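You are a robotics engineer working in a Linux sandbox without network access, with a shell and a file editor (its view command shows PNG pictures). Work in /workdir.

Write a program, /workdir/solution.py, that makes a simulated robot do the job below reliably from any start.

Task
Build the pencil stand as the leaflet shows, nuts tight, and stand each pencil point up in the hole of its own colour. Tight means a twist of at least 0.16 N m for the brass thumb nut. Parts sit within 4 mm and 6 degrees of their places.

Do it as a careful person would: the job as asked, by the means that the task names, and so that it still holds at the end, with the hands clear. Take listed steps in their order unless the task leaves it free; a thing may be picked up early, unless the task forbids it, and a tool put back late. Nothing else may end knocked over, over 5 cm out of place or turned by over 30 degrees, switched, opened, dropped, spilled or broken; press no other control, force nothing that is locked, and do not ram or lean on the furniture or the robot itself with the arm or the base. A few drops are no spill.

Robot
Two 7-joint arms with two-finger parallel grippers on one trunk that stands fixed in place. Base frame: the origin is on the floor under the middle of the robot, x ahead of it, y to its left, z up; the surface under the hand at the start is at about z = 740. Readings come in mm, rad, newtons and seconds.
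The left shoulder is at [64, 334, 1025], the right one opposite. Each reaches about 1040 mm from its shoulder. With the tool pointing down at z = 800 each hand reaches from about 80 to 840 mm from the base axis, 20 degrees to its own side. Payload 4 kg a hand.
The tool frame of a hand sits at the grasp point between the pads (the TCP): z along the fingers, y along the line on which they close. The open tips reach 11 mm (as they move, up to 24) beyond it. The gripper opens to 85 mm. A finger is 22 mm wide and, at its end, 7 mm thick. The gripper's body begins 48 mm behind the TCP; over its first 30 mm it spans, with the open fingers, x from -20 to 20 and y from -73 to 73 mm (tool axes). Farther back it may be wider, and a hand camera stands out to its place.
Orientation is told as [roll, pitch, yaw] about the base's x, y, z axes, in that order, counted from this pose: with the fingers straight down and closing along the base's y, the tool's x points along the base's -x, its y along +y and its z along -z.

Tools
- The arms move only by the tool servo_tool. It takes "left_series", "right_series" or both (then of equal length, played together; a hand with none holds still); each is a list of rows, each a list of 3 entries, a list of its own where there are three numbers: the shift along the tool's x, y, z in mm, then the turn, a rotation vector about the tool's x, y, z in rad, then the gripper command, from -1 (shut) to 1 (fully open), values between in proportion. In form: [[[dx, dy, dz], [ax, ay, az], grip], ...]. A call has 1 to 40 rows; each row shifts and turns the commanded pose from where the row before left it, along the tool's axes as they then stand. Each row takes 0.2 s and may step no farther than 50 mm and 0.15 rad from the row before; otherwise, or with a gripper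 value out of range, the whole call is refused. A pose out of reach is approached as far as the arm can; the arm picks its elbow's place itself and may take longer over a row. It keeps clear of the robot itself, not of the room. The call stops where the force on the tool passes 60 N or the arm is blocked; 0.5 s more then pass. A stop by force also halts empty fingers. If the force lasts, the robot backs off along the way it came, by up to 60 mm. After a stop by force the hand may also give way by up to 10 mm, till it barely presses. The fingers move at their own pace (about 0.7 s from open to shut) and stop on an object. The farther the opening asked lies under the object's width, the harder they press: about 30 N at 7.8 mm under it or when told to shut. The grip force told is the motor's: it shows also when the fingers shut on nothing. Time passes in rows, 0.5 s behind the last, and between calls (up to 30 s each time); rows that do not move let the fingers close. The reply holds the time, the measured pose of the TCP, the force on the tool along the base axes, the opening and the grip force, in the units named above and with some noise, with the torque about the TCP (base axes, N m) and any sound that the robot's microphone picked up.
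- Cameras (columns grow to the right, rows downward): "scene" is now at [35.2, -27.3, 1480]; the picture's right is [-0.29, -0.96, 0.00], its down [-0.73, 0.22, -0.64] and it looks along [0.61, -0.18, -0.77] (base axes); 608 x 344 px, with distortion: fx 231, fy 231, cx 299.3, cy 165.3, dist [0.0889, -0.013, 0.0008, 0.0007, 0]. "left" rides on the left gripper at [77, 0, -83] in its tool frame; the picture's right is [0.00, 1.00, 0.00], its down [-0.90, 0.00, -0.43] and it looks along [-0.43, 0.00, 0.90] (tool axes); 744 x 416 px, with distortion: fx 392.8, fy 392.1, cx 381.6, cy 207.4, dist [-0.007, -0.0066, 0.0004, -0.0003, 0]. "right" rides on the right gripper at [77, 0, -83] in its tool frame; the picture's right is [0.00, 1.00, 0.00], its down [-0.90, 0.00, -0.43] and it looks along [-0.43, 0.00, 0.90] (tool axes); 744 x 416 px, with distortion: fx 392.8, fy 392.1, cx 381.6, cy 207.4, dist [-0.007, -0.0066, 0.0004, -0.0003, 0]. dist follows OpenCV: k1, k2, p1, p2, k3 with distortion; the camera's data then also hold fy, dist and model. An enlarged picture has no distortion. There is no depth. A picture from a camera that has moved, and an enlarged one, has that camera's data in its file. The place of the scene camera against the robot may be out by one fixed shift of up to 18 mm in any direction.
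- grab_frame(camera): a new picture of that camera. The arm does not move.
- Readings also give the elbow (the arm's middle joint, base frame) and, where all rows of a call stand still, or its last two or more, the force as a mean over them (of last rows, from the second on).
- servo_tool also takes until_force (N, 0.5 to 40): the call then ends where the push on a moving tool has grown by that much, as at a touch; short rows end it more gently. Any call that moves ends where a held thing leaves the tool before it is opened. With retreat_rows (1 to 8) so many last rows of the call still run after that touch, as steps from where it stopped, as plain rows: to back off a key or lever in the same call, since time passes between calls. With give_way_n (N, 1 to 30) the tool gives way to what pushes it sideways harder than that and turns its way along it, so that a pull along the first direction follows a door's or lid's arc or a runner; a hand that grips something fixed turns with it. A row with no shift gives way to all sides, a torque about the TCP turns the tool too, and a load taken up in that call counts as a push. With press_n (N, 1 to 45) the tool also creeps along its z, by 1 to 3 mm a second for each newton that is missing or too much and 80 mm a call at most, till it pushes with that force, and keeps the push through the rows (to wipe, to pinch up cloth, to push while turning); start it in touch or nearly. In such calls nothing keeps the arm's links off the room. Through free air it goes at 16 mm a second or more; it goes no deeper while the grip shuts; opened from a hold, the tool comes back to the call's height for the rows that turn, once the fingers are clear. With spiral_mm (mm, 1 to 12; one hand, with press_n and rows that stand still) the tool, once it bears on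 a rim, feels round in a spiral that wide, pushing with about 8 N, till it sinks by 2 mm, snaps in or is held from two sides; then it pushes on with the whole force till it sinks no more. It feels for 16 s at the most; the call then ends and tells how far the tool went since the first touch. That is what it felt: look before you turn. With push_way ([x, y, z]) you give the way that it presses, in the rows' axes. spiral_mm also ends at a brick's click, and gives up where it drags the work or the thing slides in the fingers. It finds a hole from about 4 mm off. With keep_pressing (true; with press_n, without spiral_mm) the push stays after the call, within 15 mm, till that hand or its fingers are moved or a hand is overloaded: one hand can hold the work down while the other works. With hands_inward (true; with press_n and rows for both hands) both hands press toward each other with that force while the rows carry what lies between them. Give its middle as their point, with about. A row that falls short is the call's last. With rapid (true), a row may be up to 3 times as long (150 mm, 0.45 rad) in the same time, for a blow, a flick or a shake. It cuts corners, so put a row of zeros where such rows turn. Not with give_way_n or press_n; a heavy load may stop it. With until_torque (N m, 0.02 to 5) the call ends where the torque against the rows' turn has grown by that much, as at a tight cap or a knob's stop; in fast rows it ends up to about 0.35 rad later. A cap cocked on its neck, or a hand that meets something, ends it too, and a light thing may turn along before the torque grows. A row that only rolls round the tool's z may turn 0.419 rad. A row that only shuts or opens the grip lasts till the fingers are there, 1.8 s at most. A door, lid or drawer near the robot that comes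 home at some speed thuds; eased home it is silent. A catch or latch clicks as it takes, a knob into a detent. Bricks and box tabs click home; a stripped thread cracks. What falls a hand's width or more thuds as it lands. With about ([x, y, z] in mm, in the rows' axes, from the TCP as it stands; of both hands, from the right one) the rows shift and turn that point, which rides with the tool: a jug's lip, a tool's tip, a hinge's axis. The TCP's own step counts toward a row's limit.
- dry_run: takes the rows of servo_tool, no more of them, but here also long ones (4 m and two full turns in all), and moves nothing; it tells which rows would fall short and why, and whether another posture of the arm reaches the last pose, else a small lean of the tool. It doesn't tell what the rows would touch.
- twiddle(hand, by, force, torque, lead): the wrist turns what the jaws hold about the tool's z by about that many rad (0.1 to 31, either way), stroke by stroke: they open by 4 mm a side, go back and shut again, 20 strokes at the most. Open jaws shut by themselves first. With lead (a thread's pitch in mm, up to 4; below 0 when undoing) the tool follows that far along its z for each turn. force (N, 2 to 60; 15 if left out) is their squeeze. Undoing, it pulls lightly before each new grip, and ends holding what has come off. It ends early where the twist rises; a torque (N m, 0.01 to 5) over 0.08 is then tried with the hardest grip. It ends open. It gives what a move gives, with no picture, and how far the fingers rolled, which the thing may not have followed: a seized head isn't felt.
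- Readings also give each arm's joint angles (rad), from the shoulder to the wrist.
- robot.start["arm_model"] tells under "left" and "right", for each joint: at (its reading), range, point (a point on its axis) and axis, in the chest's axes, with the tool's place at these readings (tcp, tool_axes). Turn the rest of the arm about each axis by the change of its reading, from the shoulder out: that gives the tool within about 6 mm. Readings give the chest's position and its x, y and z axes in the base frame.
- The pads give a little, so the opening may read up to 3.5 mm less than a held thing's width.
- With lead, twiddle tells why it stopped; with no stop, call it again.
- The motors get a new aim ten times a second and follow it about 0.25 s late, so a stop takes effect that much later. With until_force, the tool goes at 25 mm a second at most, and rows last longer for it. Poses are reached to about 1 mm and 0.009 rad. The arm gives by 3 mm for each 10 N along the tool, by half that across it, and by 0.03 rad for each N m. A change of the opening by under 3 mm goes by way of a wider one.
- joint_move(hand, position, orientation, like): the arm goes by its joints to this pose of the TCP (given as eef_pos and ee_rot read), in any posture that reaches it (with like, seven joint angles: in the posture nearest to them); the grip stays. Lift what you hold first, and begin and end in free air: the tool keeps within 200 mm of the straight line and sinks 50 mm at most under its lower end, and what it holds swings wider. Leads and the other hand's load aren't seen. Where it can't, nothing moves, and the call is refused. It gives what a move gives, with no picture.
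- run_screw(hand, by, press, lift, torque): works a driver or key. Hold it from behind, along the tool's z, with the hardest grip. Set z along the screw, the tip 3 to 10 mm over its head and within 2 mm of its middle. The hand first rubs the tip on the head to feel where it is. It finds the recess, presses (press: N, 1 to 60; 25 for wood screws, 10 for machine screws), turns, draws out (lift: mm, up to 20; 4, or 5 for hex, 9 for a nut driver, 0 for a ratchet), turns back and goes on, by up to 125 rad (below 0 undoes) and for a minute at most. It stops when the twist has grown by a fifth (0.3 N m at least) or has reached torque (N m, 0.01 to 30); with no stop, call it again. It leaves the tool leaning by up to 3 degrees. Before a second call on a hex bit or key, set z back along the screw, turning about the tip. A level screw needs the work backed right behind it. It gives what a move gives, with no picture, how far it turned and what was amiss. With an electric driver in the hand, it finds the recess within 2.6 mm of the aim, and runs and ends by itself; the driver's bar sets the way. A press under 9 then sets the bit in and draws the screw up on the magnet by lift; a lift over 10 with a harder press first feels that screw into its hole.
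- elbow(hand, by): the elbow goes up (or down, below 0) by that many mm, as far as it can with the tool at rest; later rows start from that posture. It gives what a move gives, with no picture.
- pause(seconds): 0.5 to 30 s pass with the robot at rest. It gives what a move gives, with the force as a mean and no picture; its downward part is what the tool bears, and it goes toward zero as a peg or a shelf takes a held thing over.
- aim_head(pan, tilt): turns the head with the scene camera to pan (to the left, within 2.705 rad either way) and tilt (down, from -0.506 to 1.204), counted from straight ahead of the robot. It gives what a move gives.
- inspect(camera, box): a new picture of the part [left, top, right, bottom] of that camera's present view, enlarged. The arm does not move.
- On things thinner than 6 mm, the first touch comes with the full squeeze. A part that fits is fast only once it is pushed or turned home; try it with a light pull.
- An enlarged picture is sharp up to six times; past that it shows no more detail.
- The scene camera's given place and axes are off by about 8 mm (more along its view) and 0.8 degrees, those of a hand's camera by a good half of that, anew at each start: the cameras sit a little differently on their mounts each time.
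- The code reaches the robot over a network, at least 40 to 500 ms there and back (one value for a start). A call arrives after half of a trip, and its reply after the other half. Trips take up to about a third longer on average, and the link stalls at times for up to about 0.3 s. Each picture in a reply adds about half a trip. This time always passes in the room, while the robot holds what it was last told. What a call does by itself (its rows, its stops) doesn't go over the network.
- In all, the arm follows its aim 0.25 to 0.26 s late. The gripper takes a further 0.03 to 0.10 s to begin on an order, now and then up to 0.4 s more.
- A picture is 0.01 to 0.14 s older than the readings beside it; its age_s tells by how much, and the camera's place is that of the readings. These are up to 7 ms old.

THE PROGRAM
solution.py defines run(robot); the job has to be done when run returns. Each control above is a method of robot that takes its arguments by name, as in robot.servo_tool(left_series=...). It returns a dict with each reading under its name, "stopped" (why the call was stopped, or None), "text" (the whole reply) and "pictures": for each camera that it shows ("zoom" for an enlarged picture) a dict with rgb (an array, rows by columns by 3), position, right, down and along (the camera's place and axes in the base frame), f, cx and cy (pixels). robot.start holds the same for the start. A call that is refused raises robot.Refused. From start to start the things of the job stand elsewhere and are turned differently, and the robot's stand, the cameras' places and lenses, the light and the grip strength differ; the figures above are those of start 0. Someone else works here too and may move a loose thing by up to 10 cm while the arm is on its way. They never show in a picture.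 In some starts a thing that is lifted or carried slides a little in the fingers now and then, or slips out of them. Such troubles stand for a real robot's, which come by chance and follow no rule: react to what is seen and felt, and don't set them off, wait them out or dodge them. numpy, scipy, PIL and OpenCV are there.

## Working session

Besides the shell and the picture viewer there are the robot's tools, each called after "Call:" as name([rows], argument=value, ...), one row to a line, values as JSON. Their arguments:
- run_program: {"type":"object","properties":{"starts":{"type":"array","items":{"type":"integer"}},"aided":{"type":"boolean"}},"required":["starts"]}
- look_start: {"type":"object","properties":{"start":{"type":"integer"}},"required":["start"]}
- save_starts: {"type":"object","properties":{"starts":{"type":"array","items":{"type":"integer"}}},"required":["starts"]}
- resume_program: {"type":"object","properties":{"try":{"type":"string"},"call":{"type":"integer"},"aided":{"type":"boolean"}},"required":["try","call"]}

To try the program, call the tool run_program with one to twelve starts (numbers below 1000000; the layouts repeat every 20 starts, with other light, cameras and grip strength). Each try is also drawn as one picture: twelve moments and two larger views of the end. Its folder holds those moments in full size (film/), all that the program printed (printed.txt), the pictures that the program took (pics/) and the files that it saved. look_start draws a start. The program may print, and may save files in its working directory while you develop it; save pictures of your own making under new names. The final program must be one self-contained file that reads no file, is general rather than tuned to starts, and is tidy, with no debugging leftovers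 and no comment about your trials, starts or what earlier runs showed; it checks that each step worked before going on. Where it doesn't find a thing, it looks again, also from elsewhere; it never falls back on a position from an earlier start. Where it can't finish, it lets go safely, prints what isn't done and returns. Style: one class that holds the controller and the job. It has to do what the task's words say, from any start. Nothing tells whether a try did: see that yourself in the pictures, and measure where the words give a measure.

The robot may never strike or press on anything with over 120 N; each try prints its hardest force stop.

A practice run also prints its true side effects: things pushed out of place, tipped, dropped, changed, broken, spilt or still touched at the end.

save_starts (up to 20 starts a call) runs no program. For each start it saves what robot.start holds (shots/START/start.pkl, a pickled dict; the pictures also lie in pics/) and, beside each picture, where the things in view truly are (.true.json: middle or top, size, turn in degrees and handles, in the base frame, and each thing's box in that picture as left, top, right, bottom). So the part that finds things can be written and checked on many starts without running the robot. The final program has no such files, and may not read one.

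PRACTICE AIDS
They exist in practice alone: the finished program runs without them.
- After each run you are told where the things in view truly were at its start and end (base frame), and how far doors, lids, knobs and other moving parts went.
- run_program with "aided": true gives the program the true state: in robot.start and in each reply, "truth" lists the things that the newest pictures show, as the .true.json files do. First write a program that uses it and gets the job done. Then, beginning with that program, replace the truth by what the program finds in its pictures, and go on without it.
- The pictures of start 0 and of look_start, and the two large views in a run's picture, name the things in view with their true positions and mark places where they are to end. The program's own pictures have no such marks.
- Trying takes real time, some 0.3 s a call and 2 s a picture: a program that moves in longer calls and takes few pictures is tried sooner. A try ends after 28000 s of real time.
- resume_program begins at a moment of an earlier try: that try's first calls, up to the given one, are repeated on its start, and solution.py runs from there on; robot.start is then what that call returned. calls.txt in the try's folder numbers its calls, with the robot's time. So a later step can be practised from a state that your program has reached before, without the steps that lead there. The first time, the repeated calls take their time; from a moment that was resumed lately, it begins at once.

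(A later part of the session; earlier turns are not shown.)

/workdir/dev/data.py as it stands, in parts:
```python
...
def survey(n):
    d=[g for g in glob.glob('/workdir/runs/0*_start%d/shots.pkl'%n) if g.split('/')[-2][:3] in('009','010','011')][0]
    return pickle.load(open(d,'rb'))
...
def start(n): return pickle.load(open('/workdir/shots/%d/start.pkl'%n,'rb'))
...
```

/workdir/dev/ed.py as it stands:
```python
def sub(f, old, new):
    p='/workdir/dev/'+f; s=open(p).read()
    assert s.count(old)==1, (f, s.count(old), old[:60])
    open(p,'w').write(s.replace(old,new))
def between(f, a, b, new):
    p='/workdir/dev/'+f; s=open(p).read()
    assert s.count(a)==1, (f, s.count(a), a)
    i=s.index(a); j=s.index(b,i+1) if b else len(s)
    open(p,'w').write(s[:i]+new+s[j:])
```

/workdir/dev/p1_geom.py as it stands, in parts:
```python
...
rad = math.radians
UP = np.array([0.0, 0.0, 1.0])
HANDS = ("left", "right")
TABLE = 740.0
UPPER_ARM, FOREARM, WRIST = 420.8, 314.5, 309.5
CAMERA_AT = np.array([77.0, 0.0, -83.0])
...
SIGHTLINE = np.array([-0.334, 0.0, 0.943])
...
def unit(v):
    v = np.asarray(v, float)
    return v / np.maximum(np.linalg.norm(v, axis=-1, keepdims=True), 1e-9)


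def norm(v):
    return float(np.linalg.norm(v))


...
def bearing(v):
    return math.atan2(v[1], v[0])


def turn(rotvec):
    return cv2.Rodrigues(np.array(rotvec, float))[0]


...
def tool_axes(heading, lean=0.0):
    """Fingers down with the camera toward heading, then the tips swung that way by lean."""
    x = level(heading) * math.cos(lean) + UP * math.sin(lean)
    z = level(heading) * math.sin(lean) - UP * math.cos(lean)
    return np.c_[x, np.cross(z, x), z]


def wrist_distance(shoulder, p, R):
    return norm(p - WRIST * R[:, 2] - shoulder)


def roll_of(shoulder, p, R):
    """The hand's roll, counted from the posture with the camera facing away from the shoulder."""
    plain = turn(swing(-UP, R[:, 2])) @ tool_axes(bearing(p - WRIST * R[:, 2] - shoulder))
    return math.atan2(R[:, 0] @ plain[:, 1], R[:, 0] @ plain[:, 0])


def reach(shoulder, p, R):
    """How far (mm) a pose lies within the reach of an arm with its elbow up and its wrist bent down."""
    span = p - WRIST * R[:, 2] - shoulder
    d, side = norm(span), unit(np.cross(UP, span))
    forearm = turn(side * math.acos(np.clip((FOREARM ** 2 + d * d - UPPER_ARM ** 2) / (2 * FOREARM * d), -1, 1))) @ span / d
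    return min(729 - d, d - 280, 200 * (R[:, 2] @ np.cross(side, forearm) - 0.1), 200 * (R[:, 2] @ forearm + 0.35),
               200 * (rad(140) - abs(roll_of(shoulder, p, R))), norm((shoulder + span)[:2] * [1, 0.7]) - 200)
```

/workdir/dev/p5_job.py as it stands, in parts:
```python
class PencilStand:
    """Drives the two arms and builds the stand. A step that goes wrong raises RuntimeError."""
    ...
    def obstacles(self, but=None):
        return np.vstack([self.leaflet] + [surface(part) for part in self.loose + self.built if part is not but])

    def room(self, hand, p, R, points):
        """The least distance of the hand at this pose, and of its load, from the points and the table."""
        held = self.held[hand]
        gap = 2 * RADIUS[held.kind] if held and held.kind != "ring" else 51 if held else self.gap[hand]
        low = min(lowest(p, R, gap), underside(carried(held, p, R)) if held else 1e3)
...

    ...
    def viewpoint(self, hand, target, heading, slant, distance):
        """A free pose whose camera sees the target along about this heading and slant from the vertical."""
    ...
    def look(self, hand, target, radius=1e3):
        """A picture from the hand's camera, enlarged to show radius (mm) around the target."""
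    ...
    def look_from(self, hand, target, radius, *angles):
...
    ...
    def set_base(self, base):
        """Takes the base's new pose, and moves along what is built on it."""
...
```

```bash
cd /workdir; cat dev/p5_job.py; cat dev/harness.py dev/tail_survey.py dev/build.sh dev/lg.py dev/pm.py dev/ed.py dev/lib.py dev/data.py
```

```text
class PencilStand:
    """Drives the two arms and builds the stand. A step that goes wrong raises RuntimeError."""

    def __init__(self, robot):
        self.robot, self.now = robot, robot.start
        model = robot.start["arm_model"]
        self.shoulder = {h: np.r_[model[h]["point"][0][:2], model[h]["point"][1][2]] + robot.start["chest position"]
                         for h in HANDS}
        self.gap = dict.fromkeys(HANDS, 85.0)
        self.held = dict.fromkeys(HANDS)
        self.cameras = {h: Item(mount=np.zeros(6), bias=np.zeros(3), gain=np.ones(3, np.float32)) for h in HANDS}
        self.aim = {h: self.pose(h) for h in HANDS}
        self.base = self.ring = None
        self.loose, self.built = [], []
        self.ground = self.leaflet = np.zeros((0, 3))

    # Moving

    def pose(self, hand):
        R = Rotation.from_euler("xyz", self.now[hand + "_ee_rot"]).as_matrix() @ np.diag([-1.0, 1.0, -1.0])
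        return self.now[hand + "_eef_pos"] + self.cameras[hand].bias, R

    def load(self, hand):
        """What the hand holds, in the base frame."""
        return carried(self.held[hand], *self.pose(hand))

    def steps(self, hand, waypoints, stride=48.0):
        """Poses one row apart through the waypoints, rolling the way that the last joint allows."""
        p0, R0 = self.aim[hand]
        roll = roll_of(self.shoulder[hand], p0, R0)
        if abs(roll) > rad(150):
            roll = math.copysign(roll, self.now[hand + "_joint angles"][6] * (1 if hand == "left" else -1))
        path = []
        for p1, R1 in waypoints:
            tilt = swing(R0[:, 2], R1[:, 2])
            change = roll_of(self.shoulder[hand], p1, R1) - roll
            twist = change + wrap(turn_of((turn(tilt) @ R0).T @ R1)[2] - change)
            n = math.ceil(max(norm(tilt) / 0.14, norm(p1 - p0) / stride, 1))
            spare = max(abs(twist) - math.sqrt((0.145 * n) ** 2 - norm(tilt) ** 2), 0) * np.sign(twist)
            count = math.ceil(abs(spare) / 0.41)
            path += [(p0, R0 @ turn([0, 0, spare * (k + 1) / count])) for k in range(count)]
            path += [(p0 + (p1 - p0) * s, turn(tilt * s) @ R0 @ turn([0, 0, spare + (twist - spare) * s]))
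                     for s in np.r_[1:n + 1, n] / n]
            p0, R0, roll = p1, R1, roll + change
        return path[:-1]

    def play(self, paths, **options):
        """Runs the hands along their paths; returns why they stopped early, or None."""
        count, stop = max(map(len, paths.values())), None
        for first in range(0, count, 40):
            series = {}
            for hand, path in paths.items():
                poses = [self.aim[hand]] + [path[min(k, len(path) - 1)] for k in range(first, min(first + 40, count))]
                series[hand + "_series"] = [
                    [(R.T @ (q - p)).round(3).tolist(), turn_of(R.T @ Q).round(6).tolist(), self.gap[hand] / 42.5 - 1]
                    for (p, R), (q, Q) in zip(poses, poses[1:])]
                self.aim[hand] = poses[-1]
            self.now = self.robot.servo_tool(**series, **options)
            stop = self.now["stopped"] or next((key for key in self.now if "out of reach" in key), None)
            if stop:
                break
        for hand in paths:
            (p, R), (q, Q) = self.aim[hand], self.pose(hand)
            off = turn_of(Q @ R.T)
            if stop or "press_n" in options or norm(q - p) > 4 or norm(off) > 0.02:
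                self.aim[hand] = q, Q
            else:
                self.aim[hand] = (p + q) / 2, turn(0.3 * off) @ R
        return stop

    def move(self, hand, *waypoints, stride=48.0):
        stop = self.play({hand: self.steps(hand, waypoints, stride)})
        if stop:
            raise RuntimeError(f"the {hand} hand was stopped: {stop}")

    def shift(self, hand, by, stride=25.0):
        p, R = self.aim[hand]
        self.move(hand, (p + by, R), stride=stride)

    def feel(self, hand, by, force):
        """Shifts the hand until it touches something; tells whether it did."""
        p, R = self.aim[hand]
        return bool(self.play({hand: self.steps(hand, [(p + by, R)], 5.0)}, until_force=force))

    def settle(self, hand, p, R, tip=(0, 0, 0)):
        """Corrects the pose until the point tip of the tool's frame is where p and R put it."""
        for attempt in range(4):
            q, Q = self.pose(hand)
            off = turn_of(R @ Q.T)
            if attempt > 1 or norm(off) < 0.007:
                off = np.zeros(3)
            miss = p + R @ tip - q - turn(off) @ Q @ tip
            if norm(miss[:2]) < 0.6 and abs(miss[2]) < 1 and not off.any():
                return
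            self.move(hand, (self.aim[hand][0] + miss, turn(off) @ self.aim[hand][1]))

    def grip(self, hand, gap):
        self.gap[hand] = gap
        self.play({hand: [self.aim[hand]]})
        return self.now[hand + "_grip_width"]

    def obstacles(self, but=None):
        return np.vstack([self.leaflet] + [surface(part) for part in self.loose + self.built if part is not but])

    def room(self, hand, p, R, points):
        """The least distance of the hand at this pose, and of its load, from the points and the table."""
        held = self.held[hand]
        gap = 2 * RADIUS[held.kind] if held and held.kind != "ring" else 51 if held else self.gap[hand]
        low = min(lowest(p, R, gap), underside(carried(held, p, R)) if held else 1e3)
        return min(clearance(points, p, R, gap, held), low - TABLE, 20 + 5 * (729 - wrist_distance(self.shoulder[hand], p, R)))

    def route(self, hand, p, R, vias=()):
        """A path to the pose, no higher than it needs to be to keep clear of everything."""
        points = np.vstack([self.obstacles(), self.ground[::3]])
        p0, R0 = self.aim[hand]
        enough = min(18, self.room(hand, p0, R0, points), self.room(hand, p, R, points)) - 1

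        def raised(q, Q, z):
            q = np.r_[q[:2], z]
            while wrist_distance(self.shoulder[hand], q, Q) > 727:
                q[:2] += 4 * unit((self.shoulder[hand] - q + WRIST * Q[:, 2])[:2])
            return q, Q

        inward = (p0 + p) / 2 + 130 * unit(self.shoulder[hand] - (p0 + p) / 2)
        best = -math.inf, None
        for rise in (0, 25, 50, 80, 120, 170, 230):
            z = min(max(p0[2], p[2]) + rise, 1150)
            for via in ([], *vias, [inward]):
                way = [raised(p0, R0, z)] * bool(z > p0[2] + 1) + [raised(q, R, z) for q in via]
                way += [raised(p, R, z)] * bool(z > p[2] + 1) + [(p, R)]
                least = 18
                for pose in self.steps(hand, way, 20.0):
                    least = min(least, self.room(hand, *pose, points))
                    if least <= best[0]:
                        break
                if least >= enough:
                    return self.steps(hand, way)
                best = max(best, (least, way), key=itemgetter(0))
        if best[0] < min(2, enough):
            raise RuntimeError(f"no free way for the {hand} hand")
        return self.steps(hand, best[1])

    def travel(self, vias=(), **poses):
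        stop = self.play({hand: self.route(hand, *pose, vias) for hand, pose in poses.items()})
        if stop:
            raise RuntimeError(f"a hand was stopped on its way: {stop}")

    # Looking

    def viewpoint(self, hand, target, heading, slant, distance):
        """A free pose whose camera sees the target along about this heading and slant from the vertical."""
        options = []
        for h, s, d, spin in product(range(-90, 91, 15), (0, -10, 10), (0, 60, 130), range(0, 360, 45)):
            R = tool_axes(heading + rad(h), rad(slant + s + 19.5)) @ turn(SIGHTLINE * rad(spin))
            p = target - R @ (CAMERA_AT + (distance + d) * SIGHTLINE)
            if reach(self.shoulder[hand], p, R) > 10:
                roll = abs(roll_of(self.shoulder[hand], p, R))
                options.append((abs(h) + 2 * abs(s) + 0.3 * d + 8 * roll + 60 * (1 + R[2, 2]) * (distance < 400) + 15 * abs(math.sin(rad(spin))) + 5 * bool(spin), p, R))
        points = self.obstacles()
        for _, p, R in sorted(options, key=itemgetter(0)):
            if self.room(hand, p, R, points) > 19:
                return p, R
        raise RuntimeError("no place to look from")

    def look(self, hand, target, radius=1e3):
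        """A picture from the hand's camera, enlarged to show radius (mm) around the target."""
        lens = self.robot.start["pictures"][hand]
        p, R = self.pose(hand)
        q = (R.T @ (target - p) - CAMERA_AT) @ CAMERA_AXES
        size = np.array(lens["rgb"].shape[1::-1])
        half = size / size[1] * np.clip(lens["f"] * (radius + 10) / max(q[2], 50), 40, size[1] / 2)
        middle = np.clip([lens["cx"], lens["cy"]] + lens["f"] * q[:2] / max(q[2], 50), half, size - half)
        reply = self.robot.inspect(camera=hand, box=[int(x) for x in np.r_[middle - half, middle + half]])
        return make_view(reply["pictures"]["zoom"], self.cameras[hand], norm(q), self.now[hand + "_grip_width"])

    def look_from(self, hand, target, radius, *angles):
        """One picture for each (heading from the arm's own, slant, distance)."""
        views = []
        for heading, slant, distance in angles:
            heading = bearing(target - self.shoulder[hand]) + rad(heading)
            self.travel(**{hand: self.viewpoint(hand, target, heading, slant, distance)})
            views.append(self.look(hand, target, radius))
        return views

    def park(self, hand):
        side = 1 if hand == "left" else -1
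        self.travel(**{hand: (np.array([400, side * 520, 1030.0]), tool_axes(rad(-side * 20), rad(15)))})

    def overview(self, variant=0):
        """Slanting pictures of the whole work from both hands."""
        views, swerve = [], (0, 20, -20)[variant % 3]
        for x, y, heading, slant in ((560, 130, 75, 32), (620, 130, 15, 24)):
            targets = {"left": np.array([x, y - 70, TABLE]), "right": np.array([x, -y - 70, TABLE])}
            self.travel(**{h: self.viewpoint(h, targets[h], rad(side * heading + swerve), slant, 450)
                           for h, side in zip(HANDS, (-1, 1))})
            views += [self.look(h, targets[h]) for h in HANDS]
        return views

    def calibrate(self):
        """Finds the base, and sets the colours and true places of both hand cameras by it."""
        self.travel(left=(np.array([430, 200, 1080.0]), tool_axes(rad(-15))),
                    right=(np.array([440, -330, 1080.0]), tool_axes(0)))
        for variant in range(3):
            views = self.overview(variant)
            for camera in self.cameras.values():
                camera.gain = TABLE_COLOUR / np.mean([table_colour(v) for v in views if v.camera is camera], 0)
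            score, base = max((find_wheel(v, "base", [600, -100, BASE_TOP], (250, 400)) for v in views[1::2]),
                              key=lambda match: match[0])
            if score > 0.45:
                break
        else:
            raise RuntimeError("the base is not to be seen")
        self.leaflet = find_leaflet(views, part_at("base", base[:3] - 13.5 * UP))
        self.set_base(base)
        self.park("left")
        close = self.look_from("right", base[:3], 72, (90, 22, 250), (180, 20, 300), (-90, 22, 250))
        for half in (25, 6):
            sightings = [find_wheel(v, "base", base[:3], half)[1] for v in close]
            base, share = fit_wheel(close, "base", sightings, self.cameras["right"])
        if share < 0.6:
            raise RuntimeError("the base does not show clearly")
        self.set_base(find_studs(close, base))
        self.park("right")
        close = self.look_from("left", base[:3], 72, (45, 30, 320), (-45, 30, 280))
        for half in (25, 6):
            sightings = [find_wheel(v, "base", base[:3], half)[1] for v in close]
            seen, _ = fit_wheel(close, "base", sightings, self.cameras["left"], base)
        self.cameras["left"].bias = base[:3] - seen[:3]
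        return views

    def set_base(self, base):
        """Takes the base's new pose, and moves along what is built on it."""
        if self.base is None:
            self.built = [part_at("base", base[:3] - 13.5 * UP)] + [part_at("stud", s + 32.5 * UP) for s in studs_of(base)]
        else:
            R = turn([0, 0, base[3] - self.base[3]])
            self.built = [carried(part, base[:3] - R @ self.base[:3], R) for part in self.built]
        self.base = base

    def take_stock(self, views):
        """Lists the loose parts and the low things that the fingers must not land on."""
        centre, half = np.array([600, -130, 0]), (270, 420)
        known = list(self.built)
        self.loose = []
        if not self.count("ring"):
            score, ring = max((find_wheel(v, "ring", centre + 768 * UP, half) for v in views), key=lambda match: match[0])
            if score > 0.66:
                self.loose.append(part_at("ring", ring[:3] - 4 * UP, red=level(ring[3])))
        for kind, total in (("cup", 1), ("spacer", 3), ("nut", 3)):
            self.loose += find_parts(views, kind, centre, half, known + self.loose)[:total - self.count(kind)]
        self.ground = np.vstack([find_flat(views, "board", TABLE + 8, centre, (300, 500)),
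                                 find_flat(views, "tray", TABLE + 16, centre - [0, 300, 0], (300, 400))])

    def count(self, kind):
        return sum(part.kind == kind for part in self.built)

    def examine(self, part):
        """The part's exact pose, from two close pictures."""
        size = math.hypot(RADIUS[part.kind], LENGTH[part.kind] / 2)
        views = self.look_from("right", part.at, size + 15, (55, 40, 240), (-55, 40, 240))
        others = [other for other in self.loose + self.built if other is not part]
        found = find_parts(views, part.kind, part.at, size + 15, others)
        if not found:
            raise RuntimeError(f"the {part.kind} is not where it was")
        found, share = fit_part(views, min(found, key=lambda other: norm(other.at - part.at)), 3, 0.1, (1, 0.6))
        if found.axis[2] > math.cos(rad(4)):
            found, share = fit_part(views, part_at(part.kind, found.at), 2, 1e-4, (1, 0.6))
        if share < 0.4:
            raise RuntimeError(f"the {part.kind} does not show clearly")
        part.at, part.axis = found.at, found.axis

import pickle, time, traceback
LOG = open("log.txt", "w")
def log(*a):
    LOG.write(" ".join(str(np.round(x, 2)) if isinstance(x, (np.ndarray, float)) else show(x) for x in a) + "\n"); LOG.flush()
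def show(x):
    if isinstance(x, Item) and hasattr(x, "kind"):
        return "<%s %s %s %s>" % (getattr(x, "colour", "") + x.kind, x.at.round(1), x.axis.round(3), round(getattr(x, "score", 0), 2))
    if isinstance(x, (list, tuple)): return "[" + ", ".join(show(y) for y in x) + "]"
    if isinstance(x, np.ndarray): return str(x.round(2)) if x.size < 7 else "R(z=%s,x=%s)" % (x[:, 2].round(2), x[:, 0].round(2)) if x.shape == (3, 3) else "arr%s" % (x.shape,)
    if isinstance(x, Item): return "view"
    if isinstance(x, float): return "%.2f" % x
    return str(x)[:300]
np.set_printoptions(suppress=True, linewidth=200)
class Spy:
    def __init__(s, robot): s.robot = robot; s.start = robot.start; s.n = 0; s.Refused = robot.Refused; s.truth = {}
    def __getattr__(s, name):
        def call(**k):
            r = getattr(s.robot, name)(**k); s.n += 1
            hands = [h for h in HANDS if h + "_series" in k or k.get("hand") == h]
            opts = {a: (len(b) if "series" in a else b) for a, b in k.items()}
            std = ("eef_pos", "ee_rot", "contact_force", "torque", "grip_width", "finger_force", "joint angles", "elbow", "chest", "head pan", "joints allow", "mean force")
            extra = {a: b for a, b in r.items() if a not in ("text", "pictures", "truth", "time") and not any(t in a for t in std) and b is not None}
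            log("  #%d t=%.1f" % (s.n, r.get("time", 0)), name, opts, *["%s p=%s F=%s T=%s w=%s ff=%s j=%s" % (h, r[h + "_eef_pos"], r[h + "_contact_force"], r[h + "_torque"], r[h + "_grip_width"], r[h + "_finger_force"], np.round(r[h + "_joint angles"], 1).tolist()) for h in hands if h + "_eef_pos" in r], str(extra) if extra else "")
            if name in ("twiddle",) or "spiral_mm" in k: LOG.write("     TEXT " + " | ".join(l for l in r["text"].split("\n") if not l.startswith(("left_", "right_", "chest", "head", "time", "left joints", "right joints")))[:700] + "\n")
            return r
        return call
def trace(names, funcs=()):
    def wrapm(name, f, skip):
        def g(*a, **k):
            if skip: log(">", name, show(a[skip:]), show(list(k.items())) if k else "")
            try: r = f(*a, **k)
            except RuntimeError as e:
                log("!", name, e); raise
            if r is not None: log("<", name, show(r))
            return r
        return g
    for name in names: setattr(PencilStand, name, wrapm(name, getattr(PencilStand, name), 1))
    for name in funcs: globals()[name] = wrapm(name, globals()[name], 0)
def dump(job, name="state.pkl"):
    pickle.dump({k: v for k, v in vars(job).items() if k not in ("robot", "now")}, open(name, "wb"))

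trace(["examine", "take_stock", "calibrate", "set_base"], ["find_parts", "fit_wheel"])
def run(robot):
    job = PencilStand(Spy(robot))
    try:
        views = job.calibrate()
        job.take_stock(views)
        log(job.loose); dump(job)
        job.park("left")
        for part in job.loose:
            if part.kind != "ring":
                try: job.examine(part)
                except RuntimeError as e: print(e)
                log("EXAMINED", part)
    except Exception:
        print(traceback.format_exc())
    dump(job); print(len(job.loose), job.now["time"])
#!/bin/bash
# build.sh [tail]  -> solution.py (with a tail: dev harness included)
cd /workdir
if [ -z "$1" ]; then cat dev/p[1-9]_*.py dev/final_tail.py > solution.py; else cat dev/p[1-9]_*.py dev/harness.py dev/tail_$1.py > solution.py; fi
python3 -m pyflakes solution.py 2>/dev/null || python3 -m py_compile solution.py
import sys,re
# compact log view: lg.py run [from] [to] [regex]
L=open(sys.argv[1]+'/log.txt').read().split('\n')
a=int(sys.argv[2]) if len(sys.argv)>2 else 0; b=int(sys.argv[3]) if len(sys.argv)>3 else 10**9
n=0
for l in L:
    m=re.match(r'\s+#(\d+)',l)
    if m: n=int(m[1])
    if not a<=n<=b: continue
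    if len(sys.argv)>4 and not re.search(sys.argv[4],l): continue
    l=re.sub(r"\{'[\d.]+ times; it has[^}]*\}",'',l); l=re.sub(r" T=\[[^\]]*\]",'',l) if 'twiddle' not in l else l
    l=l.replace('servo_tool ','').replace("_series'",'').replace("'",'').replace(', ',',').replace('t=0.0 ','').replace('  ',' ')
    print(l[:420])
import sys,cv2
sys.path.insert(0,'/workdir/dev'); from mont import mont; from data import runpics
# pm.py run calls(a-b,c,..) cols scale : montage of the run's pictures (by call number)
P=runpics(sys.argv[1]); out=[]
for part in sys.argv[2].split(','):
    a,b=(part.split('-')*2)[:2]
    for n in P:
        if int(a)<=n<=int(b):
            im=P[n]['rgb']; cv2.putText(im,str(n),(5,25),0,.9,(255,255,0),2); out.append(im)
mont(out,'/workdir/tmp/m.png',int(sys.argv[3]),float(sys.argv[4]))
def sub(f, old, new):
    p='/workdir/dev/'+f; s=open(p).read()
    assert s.count(old)==1, (f, s.count(old), old[:60])
    open(p,'w').write(s.replace(old,new))
def between(f, a, b, new):
    p='/workdir/dev/'+f; s=open(p).read()
    assert s.count(a)==1, (f, s.count(a), a)
    i=s.index(a); j=s.index(b,i+1) if b else len(s)
    open(p,'w').write(s[:i]+new+s[j:])
import sys,glob
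exec(''.join(open(f).read() for f in sorted(glob.glob('/workdir/dev/p[1-4]_*.py'))))
from data import *; from mont import mont
np.set_printoptions(suppress=True,linewidth=200)
import pickle,glob,json,re,numpy as np
def survey(n):
    d=[g for g in glob.glob('/workdir/runs/0*_start%d/shots.pkl'%n) if g.split('/')[-2][:3] in('009','010','011')][0]
    return pickle.load(open(d,'rb'))
def truths():
    T={}
    for l in open('/workdir/tmp/truths.txt'):
        if l.startswith('=='): n=int(l.split()[2]); T[n]=[]
        else:
            m=re.match(r'\s+([a-z ]+) (\[.*?\]) (\[.*?\]) (\S+) (\S+)',l)
            if m: T[n].append((m[1],np.array(eval(m[2])),float(m[4]),m[5]))
    return T
def start(n): return pickle.load(open('/workdir/shots/%d/start.pkl'%n,'rb'))
import cv2
def runpics(run):
    """call number -> picture dict (with cam)"""
    L=[(int(m[1]),m[2]) for m in re.finditer(r"#(\d+) t=\S+ inspect \{'camera': '(\w+)'",open(run+'/log.txt').read())]
    fs=sorted(glob.glob(run+'/pics/*_zoom.json'),key=lambda f:int(f.split('/')[-1].split('_')[0]))
    fs=fs[len(fs)-len(L):] if len(fs)>len(L) else fs
    class Lazy(dict):
        def __missing__(s,k):
            if k=='rgb': return cv2.imread(s['file'])[...,::-1].copy()
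            raise KeyError(k)
    return {n:Lazy(json.load(open(f)),cam=c,file=f[:-4]+'png') for (n,c),f in zip(L,fs)}
def state(run): return pickle.load(open(run+'/state.pkl','rb'))
```

View /workdir/start0/pics/000_scene.png

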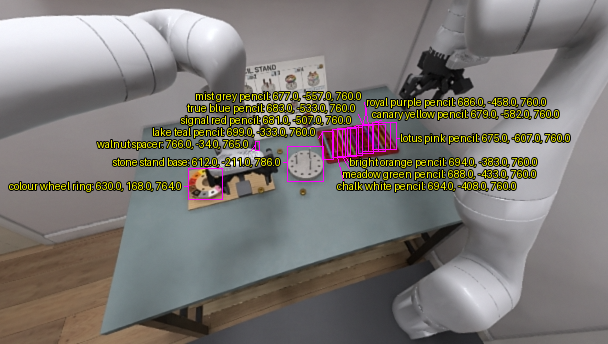

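```bash
cd /workdir; cat dev/kin.py; python3 dev/lg.py runs/014_start0 0 30; ls runs/014_start0; sed -n 1,40p tmp/truths.txt
```

```text
import numpy as np, math, pickle
from scipy.spatial.transform import Rotation as Rot
def rot(axis, a):
    x,y,z=axis; c,s=math.cos(a),math.sin(a); C=1-c
    return np.array([[c+x*x*C,x*y*C-z*s,x*z*C+y*s],[y*x*C+z*s,c+y*y*C,y*z*C-x*s],[z*x*C-y*s,z*y*C+x*s,c+z*z*C]])
def tool(head, lean=0.0):
    c,s,cl,sl=math.cos(head),math.sin(head),math.cos(lean),math.sin(lean)
    z=np.array([sl*c,sl*s,-cl]); x=np.array([cl*c,cl*s,sl])
    return np.c_[x,np.cross(z,x),z]
class Arm:
    def __init__(s,start,h):
        m=start['arm_model'][h]; C=np.array(start['chest position'])
        s.q0=np.array(m['at']); s.pt=np.array(m['point'])+C; s.ax=np.array(m['axis']); s.ax/=np.linalg.norm(s.ax,axis=1)[:,None]
        s.tcp=np.array(m['tcp'])+C; s.R=np.array(m['tool_axes']).T; s.lim=np.array(m['range'])
    def fk(s,q):
        R=np.eye(3); t=np.zeros(3); P=[];A=[]
        for i in range(7):
            P.append(R@s.pt[i]+t); A.append(R@s.ax[i])
            Q=rot(s.ax[i],q[i]-s.q0[i]); t=R@(s.pt[i]-Q@s.pt[i])+t; R=R@Q
        return R@s.tcp+t,R@s.R,np.array(P),np.array(A)
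    def ik(s,p,R,q,n=60):
        q=np.array(q,float)
        for _ in range(n):
            x,X,P,A=s.fk(q)
            e=np.r_[(p-x)/300,Rot.from_matrix(R@X.T).as_rotvec()]
            if np.linalg.norm(e)<1e-3: return q,True
            J=np.r_[np.cross(A,x-P).T/300,A.T]
            d=J.T@np.linalg.solve(J@J.T+1e-3*np.eye(6),e)
            d*=min(1,0.3/np.abs(d).max())
            q=np.clip(q+d,s.lim[:,0],s.lim[:,1])
        return q,False
if __name__=='__main__':
    st=pickle.load(open('shots/0/start.pkl','rb'))
    a=Arm(st,'right')
    P=a.pt; print(np.linalg.norm(P[3]-P[1]),np.linalg.norm(P[5]-P[3]),np.linalg.norm(a.tcp-P[5]))
    q0=np.array([0.145,0.562,-0.182,1.424,0.106,1.169,-0.48])
    print(a.fk(q0)[:2])
    for z in (770,830,900,1000,1090):
        for lean in (0,10,25,45):
            q=q0
            for x in range(500,1100,5):
                q,ok=a.ik(np.array([x,-334,z]),tool(0,math.radians(lean)),q)
                if not ok: break
            print(z,lean,x-64,q.round(2))
> calibrate [] 
 #1 t=5.0 {left: 13,right: 13} left p=[431.6,199.0,1080.8] F=[-0.2,0.1,-0.2] w=85.1 ff=0.0 j=[1.1,0.3,1.0,1.5,-0.2,1.4,0.2] right p=[438.8,-330.6,1078.6] F=[-0.5,-1.0,0.6] w=85.3 ff=0.0 j=[-0.8,0.3,-1.0,1.5,0.3,1.4,-0.3] 
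 #2 t=9.1 {left: 13,right: 13} left p=[503.0,274.4,1008.9] F=[0.0,-0.3,-0.6] w=85.1 ff=0.1 j=[-0.5,0.4,-0.1,1.8,-0.9,1.3,2.2] right p=[504.6,-413.8,1009.7] F=[1.0,0.0,0.1] w=85.3 ff=0.1 j=[-1.3,1.2,-1.6,1.5,0.3,1.2,1.3] 
 #3 inspect {camera: left,box: [0,0,744,416]} 
 #4 inspect {camera: right,box: [0,0,744,416]} 
 #5 t=15.9 {left: 9,right: 9} left p=[442.9,105.8,1039.3] F=[0.7,0.7,-0.6] w=85.1 ff=0.0 j=[-0.9,-0.1,-1.5,2.2,0.5,0.3,-0.8] right p=[444.6,-246.5,1038.9] F=[0.1,0.7,0.8] w=85.3 ff=0.1 j=[-2.3,0.2,-2.5,2.3,0.2,0.2,-0.1] 
 #6 inspect {camera: left,box: [0,0,744,416]} 
 #7 inspect {camera: right,box: [0,0,744,416]} 
> set_base [[ 615.  -209.  767.   -0.02]] 
 #8 t=21.9 {left: 11} left p=[399.4,524.3,1030.7] F=[0.1,0.7,-0.8] w=85.1 ff=0.0 j=[-0.4,0.1,0.4,1.8,-0.3,1.1,1.2] 
 #9 t=26.1 {right: 13} right p=[615.8,-222.4,920.9] F=[0.8,-0.4,1.0] w=85.3 ff=0.0 j=[-2.7,-0.8,-2.5,1.2,-0.5,1.3,-1.2] 
 #10 inspect {camera: right,box: [148,37,608,294]} 
 #11 t=29.7 {right: 7} right p=[639.9,-204.5,967.0] F=[-1.0,0.4,-1.1] w=85.3 ff=0.0 j=[-2.8,-0.8,-2.7,1.0,-0.3,1.4,0.2] 
 #12 inspect {camera: right,box: [186,58,571,274]} 
 #13 t=33.3 {right: 7} right p=[614.1,-195.4,918.3] F=[-0.7,-0.1,0.0] w=85.3 ff=0.1 j=[-2.8,-0.7,-2.8,1.2,-0.2,1.2,1.7] 
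 #14 inspect {camera: right,box: [145,38,609,297]} 
< fit_wheel [[ 611.61 -210.06 763.66  0. ],0.98]
< fit_wheel [[ 611.61 -210.06 763.84  0. ],0.98]
> set_base [[ 611.61 -210.06 763.84  0. ]] 
 #15 t=38.3 {right: 14} right p=[398.7,-522.0,1030.5] F=[-0.3,-0.1,-0.3] w=85.3 ff=0.1 j=[-2.9,-0.3,-1.9,1.8,-0.6,1.2,1.5] 
 #16 t=44.3 {left: 20} left p=[466.5,-216.2,924.9] F=[1.1,0.2,-0.1] w=85.1 ff=0.0 j=[1.1,0.9,-0.3,1.3,1.3,1.2,-2.0] 
 #17 inspect {camera: left,box: [192,62,559,267]} 
 #18 t=49.2 {left: 13} left p=[608.1,-81.7,892.4] F=[1.2,-0.4,-0.4] w=85.1 ff=0.1 j=[-0.2,1.5,-1.6,1.3,1.1,0.9,0.6] 
 #19 inspect {camera: left,box: [171,48,586,279]} 
< fit_wheel [[ 611.37 -211.26 763.84  0. ],0.87]
< fit_wheel [[ 611.39 -211.25 763.84  -0. ],0.88]
< calibrate [view,view,view,view]
> take_stock [[view,view,view,view]] 
< find_parts [<cup [796.1 100.3 779.8] [-0.021 -0.002 1.  ] 0.62>]
< find_parts [<spacer [656.7 45.4 770.4] [-0.017 0.009 1.  ] 0.8>,<spacer [765.9 -31.6 763.6] [-0.039 0.013 0.999] 0.39>,<spacer [650.1 -92.1 764.4] [-0.029 0.02  0.999] 0.39>,<spacer [615.4 -8.5 847. ] [-0.093 0.176 0.98 ] 0.08>]
< find_parts [<nut [542.2 -14.7 753.1] [-0.097 -0.018 0.995] 0.54>,<nut [ 495.3 -163.9 745.7] [-0.046 -0.069 0.997] 0.52>,<nut [ 721.6 -127.  744.9] [-0.064 0.012 0.998] 0.46>]
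[<ring [627.5 168.5 764. ] [0. 0. 1.] 0>,<cup [796.1 100.3 779.8] [-0.021 -0.002 1.  ] 0.62>,<spacer [656.7 45.4 770.4] [-0.017 0.009 1.  ] 0.8>,<spacer [765.9 -31.6 763.6] [-0.039 0.013 0.999] 0.39>,<spacer [650.1 -92.1 764.4] [-0.029 0.02  0.999] 0.39>,<nut [542.2 -14.7 753.1] [-0.097 -0.018 0.995] 0.54>,<nut [ 495.3 -163.9 745.7] [-0.046 -0.069 0.997] 0.52>,<nut [ 721.6 -127.  744.9] [-0.064 0.012 0.998] 0.46>]
 #20 t=58.8 {left: 18} left p=[397.3,522.0,1031.0] F=[0.2,0.6,0.3] w=85.1 ff=0.0 j=[-1.6,0.9,-1.9,1.8,0.8,1.4,0.0] 
> examine [<cup [796.1 100.3 779.8] [-0.021 -0.002 1.  ] 0.62>] 
 #21 t=64.0 {right: 18} right p=[758.8,40.0,905.3] F=[0.3,0.0,-1.3] w=85.3 ff=0.1 j=[-2.5,-1.2,-1.9,0.8,-1.6,1.4,-0.9] 
 #22 inspect {camera: right,box: [169,46,592,282]} 
 #23 t=69.2 {right: 11} right p=[725.5,98.8,902.7] F=[0.7,0.3,-0.5] w=85.3 ff=0.0 j=[-2.1,-1.3,-1.6,0.8,-1.3,1.2,1.8] 
 #24 inspect {camera: right,box: [170,49,595,287]} 
< find_parts [<cup [796.3 99.9 781.7] [-0.012 0.006 1.  ] 0.82>]
EXAMINED <cup [796.1 100.1 781.6] [-0. -0. 1.] 0.62>
> examine [<spacer [656.7 45.4 770.4] [-0.017 0.009 1.  ] 0.8>] 
 #25 t=76.0 {right: 13} right p=[652.8,-5.9,902.1] F=[0.4,-1.0,0.3] w=85.3 ff=0.1 j=[-2.4,-1.2,-1.7,1.0,-1.5,1.7,-1.4] 
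 #26 inspect {camera: right,box: [226,80,532,251]} 
 #27 t=83.4 {right: 15} right p=[609.3,65.7,900.7] F=[-0.7,0.7,0.5] w=85.3 ff=0.0 j=[-2.0,-1.3,-1.4,1.0,-1.3,1.5,2.6] 
 #28 inspect {camera: right,box: [226,82,533,254]} 
< find_parts [<spacer [656.1 45.3 772.4] [-0.012 0.005 1.  ] 0.9>,<spacer [638.3 51.1 797.2] [-0.094 0.008 0.996] 0.18>]
EXAMINED <spacer [656.1 45.3 772.4] [-0. 0. 1.] 0.8>
> examine [<spacer [765.9 -31.6 763.6] [-0.039 0.013 0.999] 0.39>] 
 #29 t=91.0 {right: 18} right p=[755.6,-85.7,899.4] F=[0.5,0.0,-0.2] w=85.3 ff=0.0 j=[-2.7,-1.3,-1.6,0.5,-1.8,1.7,-1.7] 
 #30 inspect {camera: right,box: [233,81,533,249]} 
calls.txt
film
film.png
log.txt
pics
printed.txt
solution.py
state.pkl
== start 0 [376.2, 10.2, 1034.6] [477.3, -496.6, 1083.0] [-0.29, 0.874] [-0.0, -0.0, 1024.9]
    stone stand base [612.0, -211.0, 786.0] [143.0, 143.0, 92.0] -90.0 0
    walnut spacer [656.0, 45.0, 773.0] [18.0, 18.0, 50.0] 45.0 0
    walnut spacer [766.0, -34.0, 765.0] [18.0, 18.0, 50.0] -28.0 0
    walnut spacer [650.0, -94.0, 765.0] [18.0, 18.0, 50.0] -180.0 0
    colour wheel ring [630.0, 168.0, 764.0] [139.0, 139.0, 8.0] -15.0 0
    teal brush cup [796.0, 99.0, 782.0] [40.0, 40.0, 85.0] 91.0 0
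    signal red pencil [681.0, -507.0, 760.0] [175.0, 8.0, 8.0] 175.0 0
    bright orange pencil [694.0, -383.0, 760.0] [175.0, 8.0, 8.0] 175.0 0
    canary yellow pencil [679.0, -582.0, 760.0] [175.0, 8.0, 8.0] -5.0 0
    meadow green pencil [688.0, -433.0, 760.0] [175.0, 8.0, 8.0] 175.0 0
    lake teal pencil [699.0, -333.0, 760.0] [175.0, 8.0, 8.0] 175.0 0
    true blue pencil [683.0, -533.0, 760.0] [175.0, 8.0, 8.0] -5.0 0
    royal purple pencil [686.0, -458.0, 760.0] [175.0, 8.0, 8.0] 175.0 0
    lotus pink pencil [675.0, -607.0, 760.0] [175.0, 8.0, 8.0] 175.0 0
    chalk white pencil [694.0, -408.0, 760.0] [175.0, 8.0, 8.0] 175.0 0
    mist grey pencil [677.0, -557.0, 760.0] [175.0, 8.0, 8.0] 175.0 0
== start 1 [373.3, -45.1, 1046.6] [477.3, -581.4, 1027.6] [-0.278, 0.932] [0.0, 0.1, 1024.7]
    stone stand base [649.0, -204.0, 786.0] [143.0, 143.0, 92.0] 175.0 0
    walnut spacer [471.0, -41.0, 748.0] [18.0, 18.0, 50.0] -80.0 90
    walnut spacer [549.0, 1.0, 773.0] [18.0, 18.0, 50.0] -136.0 0
    walnut spacer [579.0, -69.0, 773.0] [18.0, 18.0, 50.0] -17.0 0
    colour wheel ring [589.0, 161.0, 764.0] [139.0, 139.0, 8.0] -15.0 0
    teal brush cup [433.0, 80.0, 782.0] [40.0, 40.0, 85.0] -147.0 0
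    signal red pencil [599.0, -525.0, 760.0] [175.0, 8.0, 8.0] 178.0 0
    bright orange pencil [606.0, -400.0, 760.0] [175.0, 8.0, 8.0] 178.0 0
    canary yellow pencil [601.0, -600.0, 760.0] [175.0, 8.0, 8.0] -2.0 0
    meadow green pencil [602.0, -450.0, 760.0] [175.0, 8.0, 8.0] 178.0 0
    lake teal pencil [607.0, -350.0, 760.0] [175.0, 8.0, 8.0] 178.0 0
    true blue pencil [603.0, -550.0, 760.0] [175.0, 8.0, 8.0] -2.0 0
    royal purple pencil [601.0, -475.0, 760.0] [175.0, 8.0, 8.0] 178.0 0
    lotus pink pencil [598.0, -625.0, 760.0] [175.0, 8.0, 8.0] 178.0 0
    chalk white pencil [607.0, -425.0, 760.0] [175.0, 8.0, 8.0] 178.0 0
    mist grey pencil [598.0, -575.0, 760.0] [175.0, 8.0, 8.0] 178.0 0
== start 2 [375.4, 24.0, 1006.6] [458.3, -547.0, 1039.4] [-0.19, 0.913] [0.1, 0.1, 1024.7]
    stone stand base [579.0, -179.0, 786.0] [143.0, 143.0, 92.0] -87.0 0
    walnut spacer [470.0, 154.0, 765.0] [18.0, 18.0, 50.0] -121.0 0
    walnut spacer [750.0, -9.0, 765.0] [18.0, 18.0, 50.0] 2.0 0
    walnut spacer [707.0, -120.0, 765.0] [18.0, 18.0, 50.0] -72.0 0
    colour wheel ring [588.0, 160.0, 764.0] [139.0, 139.0, 8.0] -15.0 0
```

```bash
cd /workdir; cat dev/mont.py; python3 - <<'E'
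import sys; sys.path.insert(0,'dev')
from lib import *
S=survey(15)
print(type(S), [ (s['tag'] if isinstance(s,dict) else s[0]) for s in S] if isinstance(S,list) else S.keys())
E
python3 dev/mont.py $(ls runs/01[01]_start15/shots.pkl runs/009_start15/shots.pkl 2>/dev/null | head -1) ring,tray 2 0.9
```

```text
import sys,pickle,numpy as np,cv2
def mont(imgs,out,cols=2,scale=1.0):
    h=max(i.shape[0] for i in imgs); w=max(i.shape[1] for i in imgs)
    rows=(len(imgs)+cols-1)//cols
    W=np.zeros((rows*h,cols*w,3),np.uint8)
    for k,i in enumerate(imgs):
        if i.ndim==2: i=np.dstack([i]*3)
        W[(k//cols)*h:(k//cols)*h+i.shape[0],(k%cols)*w:(k%cols)*w+i.shape[1]]=i
    if scale!=1: W=cv2.resize(W,None,fx=scale,fy=scale,interpolation=cv2.INTER_AREA if scale<1 else cv2.INTER_CUBIC)
    cv2.imwrite(out,W[...,::-1])
if __name__=='__main__':
    S=pickle.load(open(sys.argv[1],'rb'))
    tags=sys.argv[2].split(',')
    mont([s['rgb'] for s in S if s['tag'] in tags],'tmp/m.png',int(sys.argv[3]) if len(sys.argv)>3 else 2,float(sys.argv[4]) if len(sys.argv)>4 else 1)
<class 'list'> ['wide', 'wide', 'wide', 'wide', 'base', 'base', 'base', 'tray', 'tray', 'ring', 'ring', 'ring', 'basel']
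```

View /workdir/tmp/m.png

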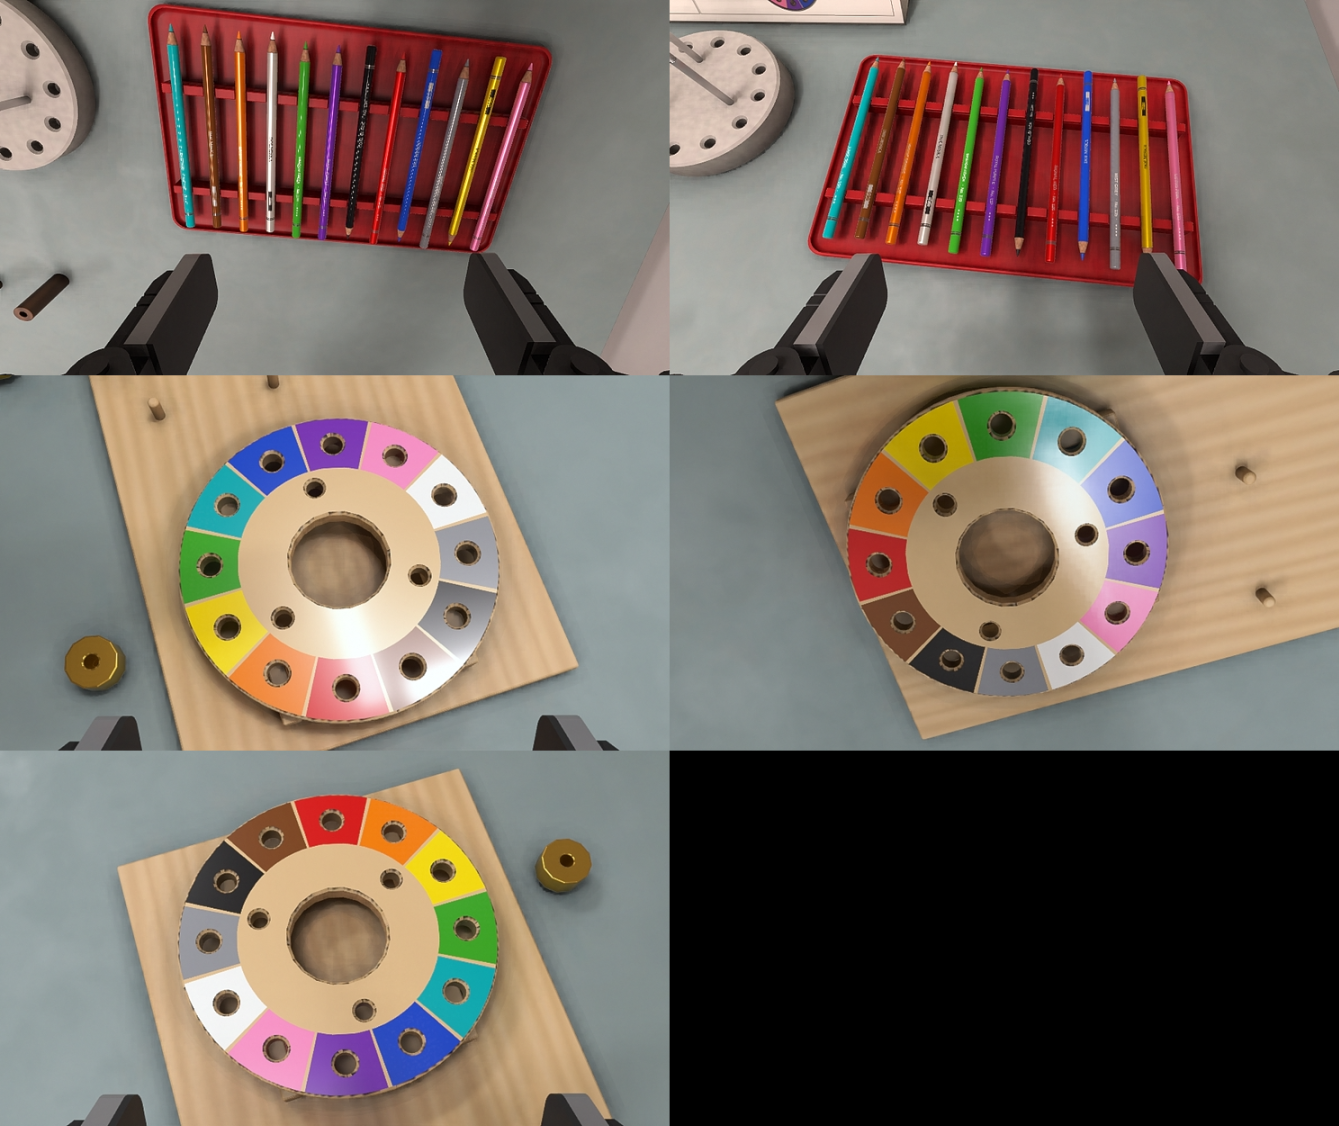

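```bash
cd /workdir; python3 - <<'E'
import sys; sys.path.insert(0,'dev')
from ed import *
between('p1_geom.py','def reach(',None,'''def reach(shoulder, p, R):
    """How far (mm) a pose lies within the reach of an arm with its elbow up and its wrist bent down."""
    span = p - WRIST * R[:, 2] - shoulder
    d, side = norm(span), unit(np.cross(UP, span))
    bend = math.acos(np.clip((FOREARM ** 2 + d * d - UPPER_ARM ** 2) / (2 * FOREARM * d), -1, 1))
    forearm = turn(side * bend) @ span / d
    return min(729 - d, d - 280, (span - FOREARM * forearm) @ np.cross(side, UP) - 80,
               200 * (R[:, 2] @ np.cross(side, forearm) - 0.2), 200 * (R[:, 2] @ forearm + 0.35),
               200 * (rad(140) - abs(roll_of(shoulder, p, R))), norm((shoulder + span)[:2] * [1, 0.7]) - 200)


def strain(shoulder, p, R):
    """A cost that grows as the hand leans and rolls."""
    return 60 * (1 + R[2, 2]) + 8 * abs(roll_of(shoulder, p, R))
''')
between('p5_job.py','    def viewpoint(','    def look(','''    def viewpoint(self, hand, target, heading, slant, distance, spins):
        """A free pose whose camera sees the target along about this heading and slant from the vertical."""
        options, shoulder = [], self.shoulder[hand]
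        for h, s, d, spin in product(range(-90, 91, 15), (0, -10, 10), (0, 60, 130), spins):
            R = tool_axes(heading + rad(h), rad(slant + s + 19.5)) @ turn(SIGHTLINE * rad(spin))
            p = target - R @ (CAMERA_AT + (distance + d) * SIGHTLINE)
            if reach(shoulder, p, R) > 10:
                cost = abs(h) + 2 * abs(s) + 0.3 * d + 15 * abs(math.sin(rad(spin))) + strain(shoulder, p, R)
                options.append((cost, p, R))
        points = self.obstacles()
        for _, p, R in sorted(options, key=itemgetter(0)):
            if self.room(hand, p, R, points) > 19:
                return p, R
        raise RuntimeError("no place to look from")

''')
sub('p5_job.py','def look_from(self, hand, target, radius, *angles):','def look_from(self, hand, target, radius, *angles, spins=range(0, 360, 45)):')
sub('p5_job.py','self.viewpoint(hand, target, heading, slant, distance)})','self.viewpoint(hand, target, heading, slant, distance, spins)})')
sub('p5_job.py','rad(side * heading + swerve), slant, 450)','rad(side * heading + swerve), slant, 450, (0, 45, -45))')
sub('p5_job.py','''        close = self.look_from("right", base[:3], 72, (90, 22, 250), (180, 20, 300), (-90, 22, 250))''','''        close = self.look_from("right", base[:3], 72, (90, 22, 250), (-90, 22, 250), spins=[0])
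        close += self.look_from("right", base[:3], 72, (180, 20, 300), spins=[180])''')
sub('p5_job.py','(45, 30, 320), (-45, 30, 280))','(45, 30, 320), (-45, 30, 280), spins=[0])')
E
cat > tmp/t1.py <<'E'
import sys; sys.path.insert(0,'dev')
from lib import *
exec(open('dev/p5_job.py').read())
class Rb: start=start(0)
j=PencilStand(Rb); j.base=None; j.set_base(np.array([612,-211,767,0.]))
def s(h,pr): p,R=pr; print(h,p.round(),R[:,2].round(2),R[:,0].round(2),round(reach(j.shoulder[h],p,R)),round(math.degrees(roll_of(j.shoulder[h],p,R))),round(wrist_distance(j.shoulder[h],p,R)))
for x,y,heading,slant in ((560,130,75,32),(620,130,15,24),(680,130,15,20),(700,130,0,20),(640,130,-30,20)):
    T={"left":np.array([x,y-70,TABLE]),"right":np.array([x,-y-70,TABLE])}
    for h,side in zip(HANDS,(-1,1)): s(h,j.viewpoint(h,T[h],rad(side*heading),slant,450,(0,45,-45)))
for b in ([612,-211,767],[502,-280,767],[670,-173,767]):
    b=np.array(b,float); print(b)
    for hd,sl,d,sp in ((90,22,250,[0]),(-90,22,250,[0]),(180,20,300,[180])):
        s('right',j.viewpoint('right',b,bearing(b-j.shoulder['right'])+rad(hd),sl,d,sp))
    for hd,sl,d,sp in ((45,30,320,[0]),(-45,30,280,[0])):
        s('left',j.viewpoint('left',b,bearing(b-j.shoulder['left'])+rad(hd),sl,d,sp))
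E
python3 tmp/t1.py
```

```text
left [ 503.  274. 1010.] [ 0.2  -0.76 -0.62] [ 0.16 -0.6   0.78] 73 100 456
right [ 503. -414. 1010.] [ 0.2   0.76 -0.62] [0.16 0.6  0.78] 83 -115 526
left [ 501.   59. 1068.] [ 0.5   0.11 -0.86] [0.72 0.5  0.49] 38 -79 520
right [ 537. -285. 1068.] [ 0.28  0.43 -0.86] [0.16 0.86 0.49] 22 -90 506
left [ 579.   87. 1073.] [ 0.48 -0.13 -0.87] [ 0.84 -0.23  0.49] 41 -14 530
right [ 584. -193. 1075.] [ 0.44 -0.13 -0.89] [ 0.75 -0.49  0.44] 40 56 535
left [ 539.   60. 1050.] [ 0.64  0.   -0.77] [0.77 0.   0.64] 30 -44 472
right [ 596. -200. 1073.] [ 0.49  0.   -0.87] [0.87 0.   0.49] 23 19 515
left [ 501.  -20. 1050.] [ 0.55  0.32 -0.77] [0.67 0.39 0.64] 107 -89 587
right [ 501. -120. 1050.] [ 0.55 -0.32 -0.77] [ 0.67 -0.39  0.64] 47 79 488
[ 612. -211.  767.]
right [ 632. -305.  886.] [-0.14  0.65 -0.75] [-0.16  0.73  0.66] 76 -118 647
right [ 592. -117.  886.] [ 0.14 -0.65 -0.75] [ 0.16 -0.73  0.66] 76 118 647
right [ 636. -206.  967.] [-0.01 -0.   -1.  ] [ 0.98  0.21 -0.01] 86 0 643
left [ 465. -212.  932.] [ 0.76  0.01 -0.65] [0.65 0.01 0.76] 43 -73 581
left [611. -84. 897.] [ 0.01 -0.76 -0.65] [ 0.01 -0.65  0.76] 34 71 581
[ 502. -280.  767.]
right [ 513. -376.  886.] [-0.07  0.66 -0.75] [-0.08  0.74  0.66] 55 -124 545
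right [ 491. -184.  886.] [ 0.07 -0.66 -0.75] [ 0.08 -0.74  0.66] 55 124 545
right [ 527. -277.  967.] [-0.01 -0.   -1.  ] [ 0.99  0.11 -0.01] 105 0 535
left [ 387. -262.  955.] [ 0.63 -0.1  -0.77] [ 0.76 -0.12  0.64] 52 -68 600
left [ 522. -155.  897.] [-0.12 -0.75 -0.65] [-0.1  -0.64  0.76] 30 72 564
[ 670. -173.  767.]
right [ 694. -266.  886.] [-0.17  0.64 -0.75] [-0.19  0.73  0.66] 25 -116 704
right [646. -80. 886.] [ 0.17 -0.64 -0.75] [ 0.19 -0.73  0.66] 25 116 704
right [ 694. -167.  967.] [-0.01 -0.   -1.  ] [ 0.97  0.25 -0.01] 25 0 704
left [ 524. -187.  932.] [ 0.76  0.07 -0.65] [0.65 0.06 0.76] 46 -72 596
left [658. -47. 897.] [ 0.07 -0.76 -0.65] [ 0.06 -0.65  0.76] 37 71 597
```

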